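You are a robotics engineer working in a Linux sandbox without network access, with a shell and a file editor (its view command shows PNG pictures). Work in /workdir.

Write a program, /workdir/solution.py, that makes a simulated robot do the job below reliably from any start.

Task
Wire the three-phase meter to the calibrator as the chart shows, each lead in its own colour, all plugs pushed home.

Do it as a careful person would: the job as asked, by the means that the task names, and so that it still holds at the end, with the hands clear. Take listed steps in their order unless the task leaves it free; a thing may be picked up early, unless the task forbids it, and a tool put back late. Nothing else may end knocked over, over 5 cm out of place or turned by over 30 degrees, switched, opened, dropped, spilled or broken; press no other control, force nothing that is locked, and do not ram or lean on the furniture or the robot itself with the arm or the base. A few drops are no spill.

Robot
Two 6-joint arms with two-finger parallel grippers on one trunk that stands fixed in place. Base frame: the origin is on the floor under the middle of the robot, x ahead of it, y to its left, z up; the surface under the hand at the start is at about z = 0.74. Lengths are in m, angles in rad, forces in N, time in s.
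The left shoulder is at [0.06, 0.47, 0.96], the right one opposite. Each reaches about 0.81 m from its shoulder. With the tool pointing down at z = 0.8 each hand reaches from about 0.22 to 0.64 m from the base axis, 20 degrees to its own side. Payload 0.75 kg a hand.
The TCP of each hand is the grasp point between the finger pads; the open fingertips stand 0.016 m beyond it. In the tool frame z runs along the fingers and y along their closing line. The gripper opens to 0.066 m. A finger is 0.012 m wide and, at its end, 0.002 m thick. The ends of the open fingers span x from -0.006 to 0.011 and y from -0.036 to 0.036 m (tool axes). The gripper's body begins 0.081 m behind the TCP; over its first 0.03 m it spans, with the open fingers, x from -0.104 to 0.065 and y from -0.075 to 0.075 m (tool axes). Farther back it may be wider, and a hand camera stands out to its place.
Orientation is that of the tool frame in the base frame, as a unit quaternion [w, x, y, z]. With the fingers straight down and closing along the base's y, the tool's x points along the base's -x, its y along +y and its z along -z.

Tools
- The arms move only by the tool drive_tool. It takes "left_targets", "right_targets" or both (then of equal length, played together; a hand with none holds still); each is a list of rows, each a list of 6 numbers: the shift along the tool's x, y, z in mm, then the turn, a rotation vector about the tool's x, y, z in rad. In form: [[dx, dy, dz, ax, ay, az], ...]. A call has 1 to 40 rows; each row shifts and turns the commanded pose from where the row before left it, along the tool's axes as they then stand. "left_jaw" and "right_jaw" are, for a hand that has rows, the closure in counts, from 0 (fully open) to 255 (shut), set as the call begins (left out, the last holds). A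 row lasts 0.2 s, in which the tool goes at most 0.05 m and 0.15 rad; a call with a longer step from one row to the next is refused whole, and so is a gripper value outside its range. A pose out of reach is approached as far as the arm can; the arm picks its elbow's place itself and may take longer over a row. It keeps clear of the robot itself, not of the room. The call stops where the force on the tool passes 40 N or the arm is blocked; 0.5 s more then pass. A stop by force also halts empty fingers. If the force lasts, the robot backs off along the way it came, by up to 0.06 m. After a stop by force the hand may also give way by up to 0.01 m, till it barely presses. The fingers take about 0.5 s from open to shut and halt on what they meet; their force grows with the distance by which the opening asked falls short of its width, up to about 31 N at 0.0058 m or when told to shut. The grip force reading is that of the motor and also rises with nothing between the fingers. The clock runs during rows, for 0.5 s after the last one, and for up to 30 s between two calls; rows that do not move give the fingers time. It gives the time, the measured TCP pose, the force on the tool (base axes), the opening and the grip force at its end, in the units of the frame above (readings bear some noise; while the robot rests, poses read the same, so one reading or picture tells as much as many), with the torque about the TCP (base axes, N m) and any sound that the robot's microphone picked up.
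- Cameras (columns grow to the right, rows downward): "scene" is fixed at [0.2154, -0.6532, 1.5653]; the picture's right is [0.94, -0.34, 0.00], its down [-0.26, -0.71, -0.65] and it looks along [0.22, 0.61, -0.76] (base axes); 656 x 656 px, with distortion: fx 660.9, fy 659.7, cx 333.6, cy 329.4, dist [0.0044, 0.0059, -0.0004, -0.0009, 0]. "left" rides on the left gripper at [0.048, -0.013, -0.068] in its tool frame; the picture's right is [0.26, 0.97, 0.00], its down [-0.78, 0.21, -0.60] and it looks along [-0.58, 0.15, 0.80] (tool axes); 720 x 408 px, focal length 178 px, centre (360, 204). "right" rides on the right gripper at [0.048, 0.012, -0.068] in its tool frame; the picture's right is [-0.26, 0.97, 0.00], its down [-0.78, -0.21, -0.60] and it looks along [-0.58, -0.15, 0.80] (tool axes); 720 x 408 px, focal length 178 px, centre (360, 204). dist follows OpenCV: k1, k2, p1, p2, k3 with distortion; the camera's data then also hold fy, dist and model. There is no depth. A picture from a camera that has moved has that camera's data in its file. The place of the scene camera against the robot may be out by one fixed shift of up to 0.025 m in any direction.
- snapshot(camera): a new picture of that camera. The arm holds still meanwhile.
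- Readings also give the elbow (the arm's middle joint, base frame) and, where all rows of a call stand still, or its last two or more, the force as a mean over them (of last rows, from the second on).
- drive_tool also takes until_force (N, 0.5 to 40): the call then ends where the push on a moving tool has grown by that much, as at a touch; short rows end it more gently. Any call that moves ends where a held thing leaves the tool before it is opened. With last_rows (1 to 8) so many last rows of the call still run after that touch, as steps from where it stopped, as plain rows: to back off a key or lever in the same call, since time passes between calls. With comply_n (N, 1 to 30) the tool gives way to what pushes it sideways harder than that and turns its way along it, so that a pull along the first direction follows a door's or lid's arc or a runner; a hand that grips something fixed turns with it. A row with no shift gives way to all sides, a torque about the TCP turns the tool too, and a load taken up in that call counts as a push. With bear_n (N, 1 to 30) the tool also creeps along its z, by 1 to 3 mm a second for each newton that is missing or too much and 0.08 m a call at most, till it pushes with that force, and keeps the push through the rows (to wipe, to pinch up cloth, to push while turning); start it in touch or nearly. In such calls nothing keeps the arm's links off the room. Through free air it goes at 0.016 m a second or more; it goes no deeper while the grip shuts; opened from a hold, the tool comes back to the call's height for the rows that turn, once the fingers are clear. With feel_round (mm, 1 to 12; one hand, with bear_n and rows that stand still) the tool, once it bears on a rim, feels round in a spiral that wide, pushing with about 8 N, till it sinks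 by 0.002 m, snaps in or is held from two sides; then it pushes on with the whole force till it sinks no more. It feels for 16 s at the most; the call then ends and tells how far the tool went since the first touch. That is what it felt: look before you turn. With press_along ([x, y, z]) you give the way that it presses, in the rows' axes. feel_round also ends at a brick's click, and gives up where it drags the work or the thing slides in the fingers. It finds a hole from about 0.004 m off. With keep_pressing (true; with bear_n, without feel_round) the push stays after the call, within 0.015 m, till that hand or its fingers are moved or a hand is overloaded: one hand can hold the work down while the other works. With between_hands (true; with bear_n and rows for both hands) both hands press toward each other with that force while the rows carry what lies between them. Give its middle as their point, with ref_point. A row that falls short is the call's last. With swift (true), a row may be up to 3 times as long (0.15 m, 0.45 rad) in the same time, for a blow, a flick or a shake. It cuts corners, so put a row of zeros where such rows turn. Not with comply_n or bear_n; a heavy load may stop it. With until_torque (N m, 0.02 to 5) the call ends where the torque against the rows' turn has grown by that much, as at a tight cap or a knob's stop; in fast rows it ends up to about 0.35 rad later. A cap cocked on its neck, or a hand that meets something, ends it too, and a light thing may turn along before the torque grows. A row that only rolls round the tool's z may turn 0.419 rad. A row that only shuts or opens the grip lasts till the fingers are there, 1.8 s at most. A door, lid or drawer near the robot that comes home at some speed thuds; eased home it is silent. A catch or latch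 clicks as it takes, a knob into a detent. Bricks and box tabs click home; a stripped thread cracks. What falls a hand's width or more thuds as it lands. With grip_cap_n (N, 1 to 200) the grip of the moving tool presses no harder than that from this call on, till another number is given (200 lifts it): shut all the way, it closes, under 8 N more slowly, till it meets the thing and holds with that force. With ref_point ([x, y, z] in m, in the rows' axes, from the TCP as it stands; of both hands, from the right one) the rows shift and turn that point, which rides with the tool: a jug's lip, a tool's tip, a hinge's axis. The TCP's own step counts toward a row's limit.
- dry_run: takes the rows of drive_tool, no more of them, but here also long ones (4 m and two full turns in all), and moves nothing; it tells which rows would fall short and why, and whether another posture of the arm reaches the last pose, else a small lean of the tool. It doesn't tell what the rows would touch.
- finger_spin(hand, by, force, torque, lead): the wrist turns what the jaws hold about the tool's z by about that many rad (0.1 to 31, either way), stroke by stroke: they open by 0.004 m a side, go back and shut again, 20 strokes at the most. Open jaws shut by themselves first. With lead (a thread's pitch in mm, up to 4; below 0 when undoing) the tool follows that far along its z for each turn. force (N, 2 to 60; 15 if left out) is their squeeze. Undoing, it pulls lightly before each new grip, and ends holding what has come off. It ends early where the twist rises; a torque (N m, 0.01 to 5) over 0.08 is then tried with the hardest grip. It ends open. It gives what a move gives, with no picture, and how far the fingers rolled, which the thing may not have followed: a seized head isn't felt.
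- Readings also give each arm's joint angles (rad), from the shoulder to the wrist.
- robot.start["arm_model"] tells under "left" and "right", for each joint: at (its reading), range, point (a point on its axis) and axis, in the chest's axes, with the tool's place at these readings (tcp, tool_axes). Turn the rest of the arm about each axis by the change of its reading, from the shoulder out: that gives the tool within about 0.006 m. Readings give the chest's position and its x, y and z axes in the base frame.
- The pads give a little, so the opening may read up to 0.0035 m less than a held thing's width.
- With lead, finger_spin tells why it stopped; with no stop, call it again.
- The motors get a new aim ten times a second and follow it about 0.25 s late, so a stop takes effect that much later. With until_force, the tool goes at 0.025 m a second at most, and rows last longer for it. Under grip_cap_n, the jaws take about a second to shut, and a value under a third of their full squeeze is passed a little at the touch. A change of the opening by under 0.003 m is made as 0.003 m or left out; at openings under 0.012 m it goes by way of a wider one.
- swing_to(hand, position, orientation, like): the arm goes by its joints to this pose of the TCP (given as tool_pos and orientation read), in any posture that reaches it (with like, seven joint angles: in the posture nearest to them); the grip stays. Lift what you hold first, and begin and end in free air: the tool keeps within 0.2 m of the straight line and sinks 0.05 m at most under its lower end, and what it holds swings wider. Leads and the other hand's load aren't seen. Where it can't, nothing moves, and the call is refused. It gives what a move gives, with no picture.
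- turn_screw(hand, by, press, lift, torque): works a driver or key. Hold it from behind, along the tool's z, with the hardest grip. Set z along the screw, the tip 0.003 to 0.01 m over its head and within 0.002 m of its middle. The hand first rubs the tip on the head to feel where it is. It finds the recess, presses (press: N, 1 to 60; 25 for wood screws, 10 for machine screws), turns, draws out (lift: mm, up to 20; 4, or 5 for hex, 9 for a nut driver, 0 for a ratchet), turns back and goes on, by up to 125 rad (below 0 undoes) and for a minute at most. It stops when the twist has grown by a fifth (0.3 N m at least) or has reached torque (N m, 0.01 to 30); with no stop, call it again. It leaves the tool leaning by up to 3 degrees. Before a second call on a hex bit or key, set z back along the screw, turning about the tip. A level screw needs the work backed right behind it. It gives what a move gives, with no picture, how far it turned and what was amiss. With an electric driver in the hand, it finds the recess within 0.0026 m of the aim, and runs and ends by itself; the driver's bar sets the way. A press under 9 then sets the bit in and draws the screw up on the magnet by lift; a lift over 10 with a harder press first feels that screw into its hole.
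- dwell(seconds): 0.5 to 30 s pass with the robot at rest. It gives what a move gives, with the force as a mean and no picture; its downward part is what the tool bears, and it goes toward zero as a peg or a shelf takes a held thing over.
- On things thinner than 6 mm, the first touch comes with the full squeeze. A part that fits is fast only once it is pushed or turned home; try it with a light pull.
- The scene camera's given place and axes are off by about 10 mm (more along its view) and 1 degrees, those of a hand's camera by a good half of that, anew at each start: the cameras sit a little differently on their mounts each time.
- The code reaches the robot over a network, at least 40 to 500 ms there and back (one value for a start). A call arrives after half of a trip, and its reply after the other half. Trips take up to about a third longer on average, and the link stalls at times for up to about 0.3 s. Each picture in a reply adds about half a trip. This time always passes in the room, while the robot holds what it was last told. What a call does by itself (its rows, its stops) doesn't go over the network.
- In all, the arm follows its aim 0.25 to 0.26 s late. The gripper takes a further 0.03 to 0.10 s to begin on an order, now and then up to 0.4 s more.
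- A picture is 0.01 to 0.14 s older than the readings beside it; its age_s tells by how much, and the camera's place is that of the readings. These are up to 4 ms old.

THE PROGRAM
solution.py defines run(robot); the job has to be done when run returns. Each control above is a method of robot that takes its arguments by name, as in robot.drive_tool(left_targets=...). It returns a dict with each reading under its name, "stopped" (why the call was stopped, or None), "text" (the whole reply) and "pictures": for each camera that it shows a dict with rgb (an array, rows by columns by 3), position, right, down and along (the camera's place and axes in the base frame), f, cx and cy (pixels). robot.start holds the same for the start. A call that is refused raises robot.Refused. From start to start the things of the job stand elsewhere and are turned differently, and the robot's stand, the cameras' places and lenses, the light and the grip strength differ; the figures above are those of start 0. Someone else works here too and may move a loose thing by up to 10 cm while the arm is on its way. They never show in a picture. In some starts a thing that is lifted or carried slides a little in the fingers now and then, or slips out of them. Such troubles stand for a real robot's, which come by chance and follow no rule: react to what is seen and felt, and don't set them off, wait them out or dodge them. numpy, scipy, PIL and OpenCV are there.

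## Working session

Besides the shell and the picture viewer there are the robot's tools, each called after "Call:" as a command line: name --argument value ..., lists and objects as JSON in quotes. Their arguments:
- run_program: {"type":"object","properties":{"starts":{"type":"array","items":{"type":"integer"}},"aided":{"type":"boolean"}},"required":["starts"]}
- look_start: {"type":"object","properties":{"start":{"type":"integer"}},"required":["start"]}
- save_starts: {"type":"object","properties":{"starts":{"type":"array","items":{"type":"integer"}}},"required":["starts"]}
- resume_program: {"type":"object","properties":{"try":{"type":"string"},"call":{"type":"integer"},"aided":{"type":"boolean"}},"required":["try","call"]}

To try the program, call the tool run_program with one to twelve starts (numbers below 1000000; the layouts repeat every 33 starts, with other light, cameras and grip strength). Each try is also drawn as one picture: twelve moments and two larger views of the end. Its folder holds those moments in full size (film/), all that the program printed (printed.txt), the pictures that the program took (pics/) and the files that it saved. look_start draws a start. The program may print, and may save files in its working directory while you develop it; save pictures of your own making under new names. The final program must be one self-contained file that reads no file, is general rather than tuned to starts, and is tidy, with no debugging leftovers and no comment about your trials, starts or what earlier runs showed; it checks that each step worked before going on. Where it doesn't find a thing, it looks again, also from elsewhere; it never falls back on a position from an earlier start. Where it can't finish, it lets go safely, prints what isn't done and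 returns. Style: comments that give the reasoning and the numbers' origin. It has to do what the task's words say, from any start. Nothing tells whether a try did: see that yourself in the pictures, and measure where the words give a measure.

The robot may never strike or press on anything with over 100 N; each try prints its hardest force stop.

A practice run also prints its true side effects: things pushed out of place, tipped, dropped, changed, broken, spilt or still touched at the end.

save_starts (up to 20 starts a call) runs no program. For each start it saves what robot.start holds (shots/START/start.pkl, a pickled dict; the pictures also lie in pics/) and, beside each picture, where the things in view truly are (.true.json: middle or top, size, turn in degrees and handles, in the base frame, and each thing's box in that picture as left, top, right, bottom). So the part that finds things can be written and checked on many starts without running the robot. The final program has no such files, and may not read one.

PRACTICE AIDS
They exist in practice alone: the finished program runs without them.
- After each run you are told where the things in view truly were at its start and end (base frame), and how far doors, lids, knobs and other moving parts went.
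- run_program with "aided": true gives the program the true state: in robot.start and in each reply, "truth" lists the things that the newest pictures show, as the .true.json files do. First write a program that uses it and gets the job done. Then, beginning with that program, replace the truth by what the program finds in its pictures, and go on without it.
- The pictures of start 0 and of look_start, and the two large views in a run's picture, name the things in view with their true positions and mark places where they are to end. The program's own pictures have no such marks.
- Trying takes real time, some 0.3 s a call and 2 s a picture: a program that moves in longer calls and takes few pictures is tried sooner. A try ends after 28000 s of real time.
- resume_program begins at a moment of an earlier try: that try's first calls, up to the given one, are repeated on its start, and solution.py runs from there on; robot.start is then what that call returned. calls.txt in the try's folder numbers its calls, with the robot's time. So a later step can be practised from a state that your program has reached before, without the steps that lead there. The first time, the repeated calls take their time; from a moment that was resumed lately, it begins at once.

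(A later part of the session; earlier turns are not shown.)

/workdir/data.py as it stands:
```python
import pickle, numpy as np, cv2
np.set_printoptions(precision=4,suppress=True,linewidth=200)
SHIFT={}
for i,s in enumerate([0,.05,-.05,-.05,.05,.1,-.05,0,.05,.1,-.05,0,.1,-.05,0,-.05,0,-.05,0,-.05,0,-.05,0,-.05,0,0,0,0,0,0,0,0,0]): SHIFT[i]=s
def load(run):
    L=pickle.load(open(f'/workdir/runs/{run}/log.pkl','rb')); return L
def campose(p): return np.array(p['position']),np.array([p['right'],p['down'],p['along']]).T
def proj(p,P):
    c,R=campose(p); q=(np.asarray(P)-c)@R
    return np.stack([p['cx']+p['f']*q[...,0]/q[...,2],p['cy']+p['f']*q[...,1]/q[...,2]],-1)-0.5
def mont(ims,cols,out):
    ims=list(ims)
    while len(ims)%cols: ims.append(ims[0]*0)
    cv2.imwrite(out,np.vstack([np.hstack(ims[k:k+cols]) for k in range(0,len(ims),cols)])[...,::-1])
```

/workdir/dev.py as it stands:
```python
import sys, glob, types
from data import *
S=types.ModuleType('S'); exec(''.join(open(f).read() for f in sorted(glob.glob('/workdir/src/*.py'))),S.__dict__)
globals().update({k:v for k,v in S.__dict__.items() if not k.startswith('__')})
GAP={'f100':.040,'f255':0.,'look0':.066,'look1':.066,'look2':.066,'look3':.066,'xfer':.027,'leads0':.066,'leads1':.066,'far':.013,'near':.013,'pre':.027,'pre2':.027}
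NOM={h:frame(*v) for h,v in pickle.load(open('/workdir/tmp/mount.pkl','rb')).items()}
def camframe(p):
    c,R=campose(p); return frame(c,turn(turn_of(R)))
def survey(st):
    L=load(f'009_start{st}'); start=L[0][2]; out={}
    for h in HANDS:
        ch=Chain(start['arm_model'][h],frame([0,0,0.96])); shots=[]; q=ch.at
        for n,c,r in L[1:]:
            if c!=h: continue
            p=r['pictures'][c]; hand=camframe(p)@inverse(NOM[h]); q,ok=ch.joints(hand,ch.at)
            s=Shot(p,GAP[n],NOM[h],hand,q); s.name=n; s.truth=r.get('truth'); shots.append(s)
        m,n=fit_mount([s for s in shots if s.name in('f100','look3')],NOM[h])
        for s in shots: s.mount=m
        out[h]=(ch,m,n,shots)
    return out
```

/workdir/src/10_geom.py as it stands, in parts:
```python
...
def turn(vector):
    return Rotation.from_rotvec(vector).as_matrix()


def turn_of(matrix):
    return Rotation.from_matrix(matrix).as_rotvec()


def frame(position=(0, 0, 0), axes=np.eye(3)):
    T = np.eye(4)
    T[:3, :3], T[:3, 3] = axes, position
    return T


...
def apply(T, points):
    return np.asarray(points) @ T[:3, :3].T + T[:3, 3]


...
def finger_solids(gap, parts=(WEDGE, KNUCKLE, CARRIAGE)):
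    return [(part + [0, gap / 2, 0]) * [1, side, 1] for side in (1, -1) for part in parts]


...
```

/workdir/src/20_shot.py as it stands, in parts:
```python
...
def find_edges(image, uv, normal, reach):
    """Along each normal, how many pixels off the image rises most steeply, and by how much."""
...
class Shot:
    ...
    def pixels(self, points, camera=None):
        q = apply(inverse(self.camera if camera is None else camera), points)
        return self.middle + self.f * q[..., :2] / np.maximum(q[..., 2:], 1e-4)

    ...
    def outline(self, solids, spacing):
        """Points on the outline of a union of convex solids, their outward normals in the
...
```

```bash
cd /workdir && ls src && cat > tmp/t2.py <<'E'
import sys,time; sys.path.insert(0,'/workdir')
from dev import *
G,D=pickle.load(open('tmp/finger.pkl','rb')); print(G)
for st in (1,3):
    o=survey(st)
    for h in HANDS:
        ch,m,n,shots=o[h]
        d=D[st,h]; m0=frame(NOM[h][:3,3]+d[:3],turn(d[3:])@NOM[h][:3,:3])
        print(st,h,'mine rot',(turn_of(m[:3,:3]@NOM[h][:3,:3].T)*1000).round(0),'old',(d[3:]*1000).round(0))
        for s in [s for s in shots if s.name in('f100','look3')]:
            for mm in (m0,m):
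                s.mount=mm; P,N,src=s.outline([apply(s.hand,x) for x in finger_solids(s.gap,[WEDGE])],4)
                k=(src[:,1:].min(1)<4); uv=s.pixels(P)
                off,r=find_edges(np.log(s.rgb.mean(2)+30),uv[k],N[k],4)
                print('  ',s.name,np.median(np.abs(off[r>.15])).round(2),(r>.15).sum(),s.pixels(apply(s.hand,[0.00865,s.gap/2,0.016])).round(1),end=';')
            print()
E
python3 tmp/t2.py
```

```text
10_geom.py
20_shot.py
30_arm.py
40_rings.py
[ -2.8504   8.6536   1.5226 -21.0488  22.1401  24.0972  -2.       6.9292 -15.      17.1241   5.0114   0.0286]
1 left mine rot [ 8. 19. -4.] old [ 7.  2. -6.]
   look3 0.26 101 [419.4 187. ];   look3 0.3 100 [419.2 188.4];
   f100 0.35 99 [398.1 181.7];   f100 0.24 101 [397.8 183.1];
1 right mine rot [-14.  24.   7.] old [-14.   8.   6.]
   look3 0.32 109 [410.5 158.2];   look3 0.25 111 [410.8 159.7];
   f100 0.26 107 [384.2 164.8];   f100 0.17 109 [384.5 166.4];
3 left mine rot [-2. 15.  4.] old [-6. -5.  3.]
   look3 0.43 93 [416.3 179.9];   look3 0.25 96 [416.  181.6];
   f100 0.28 97 [394.4 174.7];   f100 0.16 99 [394.1 176.4];
3 right mine rot [-3. 15. -1.] old [-1. -1. -1.]
   look3 0.32 100 [421.1 167.7];   look3 0.29 103 [421.5 169.1];
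   f100 0.29 91 [396.  173.5];   f100 0.19 91 [396.4 174.9];
```

```bash
cd /workdir && ls -la . src runs
```

```text
.:
total 68
drwxr-xr-x  8 agent agent 4096 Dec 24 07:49 .
drwxr-xr-x 22 root  root  4096 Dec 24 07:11 ..
-rw-r--r--  1 agent agent  764 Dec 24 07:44 data.py
-rw-r--r--  1 agent agent 1126 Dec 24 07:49 dev.py
-rw-r--r--  1 agent agent 3362 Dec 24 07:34 lib0.py
-rw-r--r--  1 agent agent  707 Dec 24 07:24 mont.py
drwxr-xr-x  2 agent agent 4096 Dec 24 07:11 pics
drwxr-xr-x 15 agent agent 4096 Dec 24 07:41 runs
drwxr-xr-x 35 agent agent 4096 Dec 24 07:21 shots
-rw-r--r--  1 agent agent 5119 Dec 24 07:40 solution.py
drwxr-xr-x  2 agent agent 4096 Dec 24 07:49 src
drwxr-xr-x  3 agent agent 4096 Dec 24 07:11 start0
drwxr-xr-x  2 agent agent 4096 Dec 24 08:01 tmp
-rw-r--r--  1 agent agent  864 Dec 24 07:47 vis0.py
-rw-r--r--  1 agent agent  618 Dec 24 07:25 zoom.py

runs:
total 60
drwxr-xr-x 15 agent agent 4096 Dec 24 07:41 .
drwxr-xr-x  8 agent agent 4096 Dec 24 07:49 ..
drwxr-xr-x  4 agent agent 4096 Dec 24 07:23 003_start0
drwxr-xr-x  4 agent agent 4096 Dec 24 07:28 004_start0
drwxr-xr-x  4 agent agent 4096 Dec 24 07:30 005_start0
drwxr-xr-x  4 agent agent 4096 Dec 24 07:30 005_start5
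drwxr-xr-x  4 agent agent 4096 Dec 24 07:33 006_start0
drwxr-xr-x  4 agent agent 4096 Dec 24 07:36 007_start0
drwxr-xr-x  4 agent agent 4096 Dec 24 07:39 008_start0
drwxr-xr-x  4 agent agent 4096 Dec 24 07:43 009_start1
drwxr-xr-x  4 agent agent 4096 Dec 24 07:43 009_start13
drwxr-xr-x  4 agent agent 4096 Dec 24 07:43 009_start20
drwxr-xr-x  4 agent agent 4096 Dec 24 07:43 009_start3
drwxr-xr-x  4 agent agent 4096 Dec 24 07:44 009_start5
drwxr-xr-x  4 agent agent 4096 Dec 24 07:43 009_start7

src:
total 32
drwxr-xr-x 2 agent agent 4096 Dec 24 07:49 .
drwxr-xr-x 8 agent agent 4096 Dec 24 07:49 ..
-rw-r--r-- 1 agent agent 2991 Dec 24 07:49 10_geom.py
-rw-r--r-- 1 agent agent 6547 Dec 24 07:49 20_shot.py
-rw-r--r-- 1 agent agent 1968 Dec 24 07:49 30_arm.py
-rw-r--r-- 1 agent agent 4520 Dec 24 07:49 40_rings.py
```

```bash
cd /workdir && cat src/10_geom.py src/20_shot.py
```

```text
import itertools

import cv2
import numpy as np
from scipy.optimize import least_squares, linear_sum_assignment
from scipy.spatial import ConvexHull
from scipy.spatial.transform import Rotation

MM = 0.001
HANDS = ("left", "right")
SIDE = {"left": 1, "right": -1}
UP = np.array([0.0, 0.0, 1.0])


# ------------------------------------------------------------------ geometry

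def turn(vector):
    return Rotation.from_rotvec(vector).as_matrix()


def turn_of(matrix):
    return Rotation.from_matrix(matrix).as_rotvec()


def frame(position=(0, 0, 0), axes=np.eye(3)):
    T = np.eye(4)
    T[:3, :3], T[:3, 3] = axes, position
    return T


def inverse(T):
    return frame(-T[:3, :3].T @ T[:3, 3], T[:3, :3].T)


def nudge(T, d):
    """T shifted by d[:3] and turned by d[3:], both in its own axes."""
    return T @ frame(d[:3], turn(d[3:]))


def apply(T, points):
    return np.asarray(points) @ T[:3, :3].T + T[:3, 3]


def heading(T):
    return np.arctan2(T[1, 0], T[0, 0])


def wrap(angle):
    return (angle + np.pi) % (2 * np.pi) - np.pi


def solve(residual, x, scale, rounds=8):
    """Gauss-Newton least squares; scale is the natural size of each unknown."""
    x, scale = np.array(x, float), np.asarray(scale, float)
    for _ in range(rounds):
        r = residual(x)
        J = np.array([(residual(x + 1e-3 * s * e) - r) / 1e-3
                      for s, e in zip(scale, np.eye(len(x)))]).T
        step = np.linalg.lstsq(J, -r, rcond=None)[0]
        x += step * scale
        if np.abs(step).max() < 1e-2:
            break
    return x


def robust(r):
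    """Residuals whose squares sum to the Cauchy loss: outliers lose their say."""
    return np.sign(r) * np.sqrt(np.log1p(r * r))


# ---------------------------------------------------------------- the fingers
# Tool axes, y counted from the finger's face; fitted to the fingers' outlines in the hand cameras.

WEDGE = MM * np.array([[-2.85, 0, 16], [8.65, 0, 16], [-2, 1.5, 16], [6.9, 1.5, 16],
                       [-18.2, 4.2, -27], [20, 4.2, -27], [-13, 20.5, -27], [15.5, 20.5, -27]])
KNUCKLE = np.vstack([WEDGE[4:], MM * np.array(
    [[x, y, z] for x, z in ((23, -42), (28, -48), (28.5, -54), (24, -59), (20, -62), (-29, -62))
     for y in (3, 22.5)])])
CARRIAGE = MM * np.array(list(itertools.product((-29, 21), (0, 24), (-58, -90))))


def finger_solids(gap, parts=(WEDGE, KNUCKLE, CARRIAGE)):
    return [(part + [0, gap / 2, 0]) * [1, side, 1] for side in (1, -1) for part in parts]


def crosses(planes, origin, points):
    """Whether the line of sight from origin to each point passes through a convex solid."""
    along = (points - origin) @ planes[:, :3].T
    along = np.where(np.abs(along) < 1e-12, 1e-12, along)
    t = -(planes[:, :3] @ origin + planes[:, 3]) / along
    enter = np.maximum(np.where(along < 0, t, 0).max(-1), 0)
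    return enter < np.minimum(np.where(along > 0, t, 1).min(-1), 1)


def faces(solid):
    return np.unique(ConvexHull(solid).equations.round(7), axis=0)


# ------------------------------------------------------------------- pictures

def sample(image, uv):
    """Bilinear samples of an image at any array of pixel positions."""
    flat = np.clip(np.nan_to_num(uv.reshape(-1, 2)), -5000, 5000).astype(np.float32)
    padded = np.vstack([flat, np.zeros((512 - len(flat) % 512, 2), np.float32)])
    out = cv2.remap(image, padded.reshape(-1, 512, 2), None, cv2.INTER_LINEAR,
                    borderMode=cv2.BORDER_REPLICATE)
    return out.reshape((-1,) + image.shape[2:])[:len(flat)].reshape(uv.shape[:-1] + image.shape[2:])


def find_edges(image, uv, normal, reach):
    """Along each normal, how many pixels off the image rises most steeply, and by how much."""
    s = np.arange(-reach - 1.5, reach + 1.51, 0.5)
    line = uv[:, None] + s[None, :, None] * normal[:, None]
    across = (normal[:, ::-1] * [1, -1])[:, None]
    profile = sum(sample(image, line + k * across) for k in (-1, 0, 1)) / 3
    rise, s = profile[:, 4:] - profile[:, :-4], s[2:-2]
    k = np.clip(np.argmax(rise * np.exp(-0.5 * (s / (1.2 * reach)) ** 2), 1), 1, len(s) - 2)
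    a, b, c = (rise[np.arange(len(k)), k + d] for d in (-1, 0, 1))
    return s[k] + 0.5 * np.clip(0.5 * (a - c) / np.minimum(a - 2 * b + c, -1e-6), -1, 1), b


def peak(score):
    """Row and column of the highest score, to a fraction of a cell."""
    i, j = np.unravel_index(np.argmax(score), score.shape)
    if not (0 < i < score.shape[0] - 1 and 0 < j < score.shape[1] - 1):
        return None
    return np.array([k + 0.5 * (a - c) / min(a - 2 * b + c, -1e-9)
                     for k, (a, b, c) in ((i, score[i - 1:i + 2, j]), (j, score[i, j - 1:j + 2]))])


class Shot:
    """A hand camera's picture. mount is the camera in the hand, hand the hand in the room."""

    def __init__(self, picture, gap, mount, hand, joints=None):
        self.rgb = picture["rgb"].astype(np.float32)
        self.f = picture["f"]
        self.middle = np.array([picture["cx"], picture["cy"]]) - 0.5
        self.gap, self.mount, self.hand, self.joints = gap, mount, hand, joints
        self.fingers = [faces(solid) for solid in finger_solids(gap)]

    @property
    def camera(self):
        return self.hand @ self.mount

    def pixels(self, points, camera=None):
        q = apply(inverse(self.camera if camera is None else camera), points)
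        return self.middle + self.f * q[..., :2] / np.maximum(q[..., 2:], 1e-4)

    def rays(self, uv):
        d = (np.asarray(uv) - self.middle) / self.f
        return np.concatenate([d, np.ones(d.shape[:-1] + (1,))], -1) @ self.camera[:3, :3].T

    def inside(self, uv):
        return ((uv > 3) & (uv < np.array(self.rgb.shape[1::-1]) - 4)).all(-1)

    def visible(self, points, margin=0.0):
        """Points in the picture that no finger, grown by margin, hides."""
        local = apply(inverse(self.hand), points)
        seen = self.inside(self.pixels(points))
        for planes in self.fingers:
            seen &= ~crosses(planes - [0, 0, 0, margin], self.mount[:3, 3], local)
        return seen

    def outline(self, solids, spacing):
        """Points on the outline of a union of convex solids, their outward normals in the
        picture, and the solid and the two corners that each comes from."""
        hulls = []
        for solid in solids:
            uv = self.pixels(solid)
            order = cv2.convexHull(uv.astype(np.float32), returnPoints=False)[:, 0]
            edge = uv[np.roll(order, -1)] - uv[order]
            length = np.maximum(np.linalg.norm(edge, axis=1), 1e-9)
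            normal = edge[:, ::-1] * [1, -1] / length[:, None]
            normal *= np.sign(((uv[order] - uv.mean(0)) * normal).sum(1))[:, None]
            hulls.append((order, uv[order], length, normal))
        found = []
        for k, (solid, (order, _, length, normal)) in enumerate(zip(solids, hulls)):
            run = np.r_[0, np.cumsum(length)]
            at = np.arange(spacing / 2, run[-1], spacing)
            e = np.searchsorted(run, at) - 1
            t = ((at - run[e]) / length[e])[:, None]
            i, j = order[e], np.roll(order, -1)[e]
            points = solid[i] * (1 - t) + solid[j] * t
            beside = self.pixels(points) + normal[e]
            free = np.ones(len(at), bool)
            for other, (_, corners, _, normals) in enumerate(hulls):
                if other != k:
                    free &= (beside @ normals.T - (corners * normals).sum(1)).max(1) > 0
            found.append(np.c_[points, normal[e], np.full(len(at), k), i, j][free])
        found = np.vstack(found)
        return found[:, :3], found[:, 3:5], found[:, 5:].astype(int)


def fit_mount(shots, nominal):
    """The camera's true place in the hand, from the outline of the dark fingertips."""
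    images = [np.log(shot.rgb.mean(2) + 30) for shot in shots]

    def tips(shot, mount):
        shot.mount = mount
        solids = [apply(shot.hand, s) for s in finger_solids(shot.gap, [WEDGE])]
        points, normal, source = shot.outline(solids, 4)
        keep = (source[:, 1:].min(1) < 4) & shot.inside(shot.pixels(points))
        return apply(inverse(shot.hand), points[keep]), normal[keep]

    # The mount is off by about 6 mm: try shifts of up to three times that.
    shifts = MM * np.array(list(itertools.product(np.arange(-18, 19, 2), repeat=3)))
    contrast = np.zeros(len(shifts))
    for shot, image in zip(shots, images):
        points, normal = (a[::2] for a in tips(shot, nominal))
        uv = shot.pixels(points - shifts[:, None], nominal)
        soft = cv2.GaussianBlur(image, (0, 0), 2)
        contrast += (sample(soft, uv + 3 * normal) - sample(soft, uv - 3 * normal)).mean(1)
    d = np.r_[nominal[:3, :3].T @ shifts[np.argmax(contrast)], 0, 0, 0]
    spread = np.array([6 * MM] * 3 + [0.008] * 3)
    for reach in (6, 4, 2, 2):
        seen = []
        for shot, image in zip(shots, images):
            points, normal = tips(shot, nudge(nominal, d))
            uv = shot.pixels(points, shot.mount)
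            offset, rise = find_edges(image, uv, normal, reach)
            ok = rise > 0.15
            seen.append((shot, points[ok], normal[ok], (uv + offset[:, None] * normal)[ok]))

        def misfit(d):
            return np.concatenate([((shot.pixels(points, nudge(nominal, d)) - uv) * normal).sum(1)
                                   for shot, points, normal, uv in seen])

        d = solve(lambda d: np.r_[0.5 * robust(misfit(d) / (reach / 4)), d / spread], d, spread)
    return nudge(nominal, d), int((np.abs(misfit(d)) < 0.7).sum())
```

```bash
cd /workdir && cat src/30_arm.py src/40_rings.py dev.py lib0.py data.py
```

```text
# ------------------------------------------------------------- arm kinematics

MOVING = [0, 1, 3, 4, 5, 6]     # the readings list seven joints; the third is fixed


class Chain:
    """Kinematics of one arm from robot.start["arm_model"]."""

    def __init__(self, model, chest):
        self.at = np.array(model["at"])[MOVING]
        self.limits = np.array(model["range"])[MOVING]
        self.points = apply(chest, np.array(model["point"])[MOVING])
        axes = np.array(model["axis"])[MOVING] @ chest[:3, :3].T
        self.axes = axes / np.linalg.norm(axes, axis=1)[:, None]
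        self.skew = np.array([np.cross(np.eye(3), axis) for axis in self.axes])
        self.tool = chest @ frame(model["tcp"], turn(turn_of(np.array(model["tool_axes"]).T)))

    def forward(self, q, jacobian=False):
        a = (q - self.at)[:, None, None]
        turns = np.eye(3) + np.sin(a) * self.skew + (1 - np.cos(a)) * self.skew @ self.skew
        R, t, axes, points = np.eye(3), np.zeros(3), [], []
        for axis, point, Q in zip(self.axes, self.points, turns):
            axes.append(R @ axis)
            points.append(R @ point + t)
            R, t = R @ Q, t + R @ (point - Q @ point)
        T = frame(t, R) @ self.tool
        if not jacobian:
            return T
        return T, np.vstack([np.cross(axes, T[:3, 3] - points).T, np.transpose(axes)])

    def joints(self, target, q):
        """The joint angles nearest to q that give this pose, and whether they truly do."""
        q = np.array(q, float)
        for _ in range(40):
            T, J = self.forward(q, True)
            error = np.r_[target[:3, 3] - T[:3, 3], turn_of(target[:3, :3] @ T[:3, :3].T)]
            if np.abs(error).max() < 1e-5:
                return q, bool(((q > self.limits[:, 0]) & (q < self.limits[:, 1])).all())
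            step = np.linalg.solve(J.T @ J + 1e-5 * np.eye(6), J.T @ error)
            q += step / max(1, np.abs(step).max() / 0.3)
        return q, False


# ---------------------------------------------------------------- the sockets
# A unit's frame: origin amid its socket row, x into the unit, y to the left, z up.
# Sizes as measured on the units.

PITCH, RING, HOLE = 32 * MM, 8 * MM, 2.3 * MM
SOCKETS = np.array([[0, (2.5 - k) * PITCH, 0] for k in range(6)])


def find_rows(shot):
    """Rows of six socket rings in a picture: (whether the panel is light, their pixels)."""
    # Seen by a level camera that looks along x, rings on an upright panel are circles.
    focal = 200.0
    y, z = np.meshgrid(np.arange(420, -420, -1) / focal, np.arange(20, -230, -1) / focal)
    uv = shot.pixels(shot.camera[:3, 3] + np.stack([np.ones_like(y), y, z], -1))
    level = cv2.GaussianBlur(sample(shot.rgb, uv), (0, 0), 0.7)
    gx, gy = (cv2.Sobel(level, cv2.CV_32F, *d) / 8 for d in ((1, 0), (0, 1)))
    # Edge directions as doubled angles, so that dark-on-light and light-on-dark count alike.
    weight = shot.inside(uv) / ((gx * gx + gy * gy).sum(2) + 15)
    cos2, sin2 = (gx * gx - gy * gy).sum(2) * weight, 2 * (gx * gy).sum(2) * weight
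    radii, scores = 5 * 1.12 ** np.arange(9), []
    for radius in radii:
        dy, dx = np.mgrid[-16:17, -16:17]
        r, phi = np.hypot(dx, dy), np.arctan2(dy, dx)
        rim, hole = (np.exp(-0.5 * ((r - a) / 0.8) ** 2) * (r > 0) for a in (radius, radius * HOLE / RING))
        kernel = 0.65 * rim / rim.sum() + 0.35 * hole / hole.sum()
        scores.append(cv2.filter2D(cos2, -1, kernel * np.cos(2 * phi))
                      + cv2.filter2D(sin2, -1, kernel * np.sin(2 * phi)))
    score, size = np.max(scores, 0), radii[np.argmax(scores, 0)]
    rows, cols = np.nonzero((score > 0.25) & (score == cv2.dilate(score, np.ones((11, 11)))))
    spots, sizes = np.c_[cols, rows].astype(float), size[rows, cols]
    found = []
    for a, b in itertools.permutations(range(len(spots)), 2):
        step = spots[b] - spots[a]
        if abs(step[1]) > 0.25 * step[0] or not 0.7 < step[0] / sizes[a] * RING / PITCH < 1.4:
            continue
        row = [a, b]
        while len(row) < 6:
            step = spots[row[-1]] - spots[row[-2]]
            miss = np.linalg.norm((spots - spots[row[-1]] - step) * [1, 1.5], axis=1)
            if miss.min() > 0.14 * step[0]:
                break
            row.append(int(np.argmin(miss)))
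        if len(row) == 6:
            between = sample(level, (spots[row[1:]] + spots[row[:-1]]) / 2).mean()
            ring = sample(level, spots[row] + sizes[row, None] * [0, 0.65]).mean()
            found.append((score[rows[row], cols[row]].mean(), between > ring, uv[rows[row], cols[row]]))
    return [(bool(light), uv) for _, light, uv in sorted(found, key=lambda row: -row[0])]


def measure_ring(shot, socket, reach):
    """The pixel of a socket's middle, sought within reach of its frame, and how clear it is.

    The panel is redrawn as seen from the front. Round the true middle the colours fall into
    concentric zones, so the share of their variance that such zones explain peaks there."""
    cell = 0.5 * MM
    half, span = 21, int(reach / cell) + 1
    y, z = np.meshgrid(*[np.arange(half + span, -half - span - 1, -1) * cell] * 2)
    points = apply(socket, np.stack([0 * y, y, z], -1))
    seen = shot.visible(points, 0.7 * MM).astype(np.float32)
    if seen.sum() < 300:
        return None, 0.0
    patch = sample(shot.rgb, shot.pixels(points))
    patch = (patch - patch[seen > 0].mean(0)) * seen[..., None]
    r = np.hypot(*np.mgrid[-half:half + 1, -half:half + 1]) * cell
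    bounds = [-MM, HOLE - 0.5 * MM, HOLE + 0.3 * MM, 3.6 * MM, RING - 1.3 * MM, RING - 0.4 * MM,
              RING + 0.4 * MM, RING + 1.2 * MM, 10.4 * MM]
    discs = [np.clip((b - r) / cell + 0.5, 0, 1).astype(np.float32) for b in bounds]

    def sums(image, kernel):
        return cv2.filter2D(image, -1, kernel)[half:-half, half:-half]

    count, explained = sums(seen, discs[-1]) + 1e-3, 0
    for inner, outer in zip(discs, discs[1:]):
        explained = explained + (sums(patch, outer - inner) ** 2).sum(2) / (sums(seen, outer - inner) + 1)
    mean = (sums(patch, discs[-1]) ** 2).sum(2) / count
    share = (explained - mean) / (sums((patch ** 2).sum(2), discs[-1]) - mean + 30 * count)
    share *= count > 0.6 * discs[-1].sum()
    best = peak(share)
    if best is None or count[tuple(best.round().astype(int))] < 0.66 * discs[-1].sum():
        return None, 0.0
    dz, dy = (span - best) * cell
    return shot.pixels(apply(socket, [0, dy, dz])), float(share.max())
import sys, glob, types
from data import *
S=types.ModuleType('S'); exec(''.join(open(f).read() for f in sorted(glob.glob('/workdir/src/*.py'))),S.__dict__)
globals().update({k:v for k,v in S.__dict__.items() if not k.startswith('__')})
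GAP={'f100':.040,'f255':0.,'look0':.066,'look1':.066,'look2':.066,'look3':.066,'xfer':.027,'leads0':.066,'leads1':.066,'far':.013,'near':.013,'pre':.027,'pre2':.027}
NOM={h:frame(*v) for h,v in pickle.load(open('/workdir/tmp/mount.pkl','rb')).items()}
def camframe(p):
    c,R=campose(p); return frame(c,turn(turn_of(R)))
def survey(st):
    L=load(f'009_start{st}'); start=L[0][2]; out={}
    for h in HANDS:
        ch=Chain(start['arm_model'][h],frame([0,0,0.96])); shots=[]; q=ch.at
        for n,c,r in L[1:]:
            if c!=h: continue
            p=r['pictures'][c]; hand=camframe(p)@inverse(NOM[h]); q,ok=ch.joints(hand,ch.at)
            s=Shot(p,GAP[n],NOM[h],hand,q); s.name=n; s.truth=r.get('truth'); shots.append(s)
        m,n=fit_mount([s for s in shots if s.name in('f100','look3')],NOM[h])
        for s in shots: s.mount=m
        out[h]=(ch,m,n,shots)
    return out
import numpy as np, time, pickle, cv2
from scipy.spatial.transform import Rotation as Rot
np.set_printoptions(precision=4,suppress=True,linewidth=200)
DOWN=np.diag([-1.,1.,-1.])
def pose(r,h):
    q=r[h+'_orientation']
    return np.array(r[h+'_tool_pos']),Rot.from_quat([q[1],q[2],q[3],q[0]]).as_matrix()
def ori(tilt=0,yaw=0,roll=0):
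    return (Rot.from_euler('z',yaw,degrees=True)*Rot.from_euler('x',roll,degrees=True)*Rot.from_euler('y',-tilt,degrees=True)).as_matrix()@DOWN
def rows(p0,R0,p1,R1,step=0.03,turn=0.1,n=None):
    rv=Rot.from_matrix(R0.T@R1).as_rotvec()
    if n is None: n=max(1,int(np.ceil(max(np.linalg.norm(p1-p0)/step,np.linalg.norm(rv)/turn))))
    out=[];R=R0
    for k in range(n):
        out.append([float(v) for v in np.r_[R.T@(p1-p0)/n*1000,rv/n]])
        R=R@Rot.from_rotvec(rv/n).as_matrix()
    return out
class Bot:
    def __init__(s,robot):
        s.r=robot; s.last=robot.start; s.cmd={h:pose(robot.start,h) for h in('left','right')}; s.log=[]
    def go(s,h,p,R=None,step=0.03,turn=0.1,hold=0,**kw):
        p0,R0=s.cmd[h]; p=np.array(p,float); R=R0 if R is None else R
        rw=rows(p0,R0,p,R,step,turn)+[[0.]*6]*hold
        t=time.time()
        r=s.r.drive_tool(**{h+'_targets':rw},**kw)
        s.cmd[h]=(p,R); s.last=r
        pm,Rm=pose(r,h)
        print('go',h,p,'err mm',(pm-p)*1000,'deg',np.degrees(Rot.from_matrix(Rm@R.T).as_rotvec()),'F',r[h+'_wrist_force'],'w',r[h+'_grip_width'],r['stopped'],'t',r['time_s'],list(r.get('pictures',{})),round(time.time()-t,2))
        return r
    def snap(s,c,name=None):
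        t=time.time()
        r=s.r.snapshot(camera=c)
        s.log.append((name,c,r))
        pass
        return r
    def save(s):
        pickle.dump([(n,c,{k:({cc:dict(pp) for cc,pp in v.items()} if k=='pictures' else v) for k,v in r.items()}) for n,c,r in s.log],open('log.pkl','wb'))
def settle(b,h,p,R,n=4,tol=0.0006,**kw):
    p=np.array(p,float)
    for k in range(n):
        pm,Rm=pose(b.last,h)
        e=p-pm; er=Rot.from_matrix(R@Rm.T).as_rotvec()
        print('   settle err',e*1000,np.degrees(er))
        if np.linalg.norm(e)<tol: break
        pc,Rc=b.cmd[h]
        b.go(h,pc+e,Rot.from_rotvec(er).as_matrix()@Rc,**kw)
def truth(r,name):
    for t in r.get('truth',[]):
        if name in t['name']: print('   T',t)
class Arm:
    def __init__(s,m):
        k=[0,1,3,4,5,6]
        s.at=np.array(m['at'])[k]; s.pt=np.array(m['point'])[k]+[0,0,0.96]
        s.ax=np.array(m['axis'])[k]; s.ax/=np.linalg.norm(s.ax,axis=1)[:,None]
        s.tcp=np.array(m['tcp'])+[0,0,0.96]; s.R=Rot.from_matrix(np.array(m['tool_axes']).T).as_matrix()
    def fk(s,q):
        R=np.eye(3);t=np.zeros(3);A=[];P=[]
        for i in range(6):
            A.append(R@s.ax[i]);P.append(R@s.pt[i]+t)
            Q=Rot.from_rotvec(s.ax[i]*(q[i]-s.at[i])).as_matrix()
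            t=t+R@(s.pt[i]-Q@s.pt[i]);R=R@Q
        p=R@s.tcp+t;A=np.array(A);P=np.array(P)
        return p,R@s.R,np.vstack([np.cross(A,p-P).T,A.T])
    def ik(s,p,R,q):
        q=np.array(q,float)
        for _ in range(30):
            p0,R0,J=s.fk(q)
            e=np.r_[p-p0,Rot.from_matrix(R@R0.T).as_rotvec()]
            if np.abs(e).max()<1e-7:break
            d=np.linalg.solve(J.T@J+1e-6*np.eye(6),J.T@e); q+=d/max(1,np.abs(d).max()/0.3)
        return q
def joints(r,h): return np.array(r[h+'_joint angles'])[[0,1,3,4,5,6]]
import pickle, numpy as np, cv2
np.set_printoptions(precision=4,suppress=True,linewidth=200)
SHIFT={}
for i,s in enumerate([0,.05,-.05,-.05,.05,.1,-.05,0,.05,.1,-.05,0,.1,-.05,0,-.05,0,-.05,0,-.05,0,-.05,0,-.05,0,0,0,0,0,0,0,0,0]): SHIFT[i]=s
def load(run):
    L=pickle.load(open(f'/workdir/runs/{run}/log.pkl','rb')); return L
def campose(p): return np.array(p['position']),np.array([p['right'],p['down'],p['along']]).T
def proj(p,P):
    c,R=campose(p); q=(np.asarray(P)-c)@R
    return np.stack([p['cx']+p['f']*q[...,0]/q[...,2],p['cy']+p['f']*q[...,1]/q[...,2]],-1)-0.5
def mont(ims,cols,out):
    ims=list(ims)
    while len(ims)%cols: ims.append(ims[0]*0)
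    cv2.imwrite(out,np.vstack([np.hstack(ims[k:k+cols]) for k in range(0,len(ims),cols)])[...,::-1])
```

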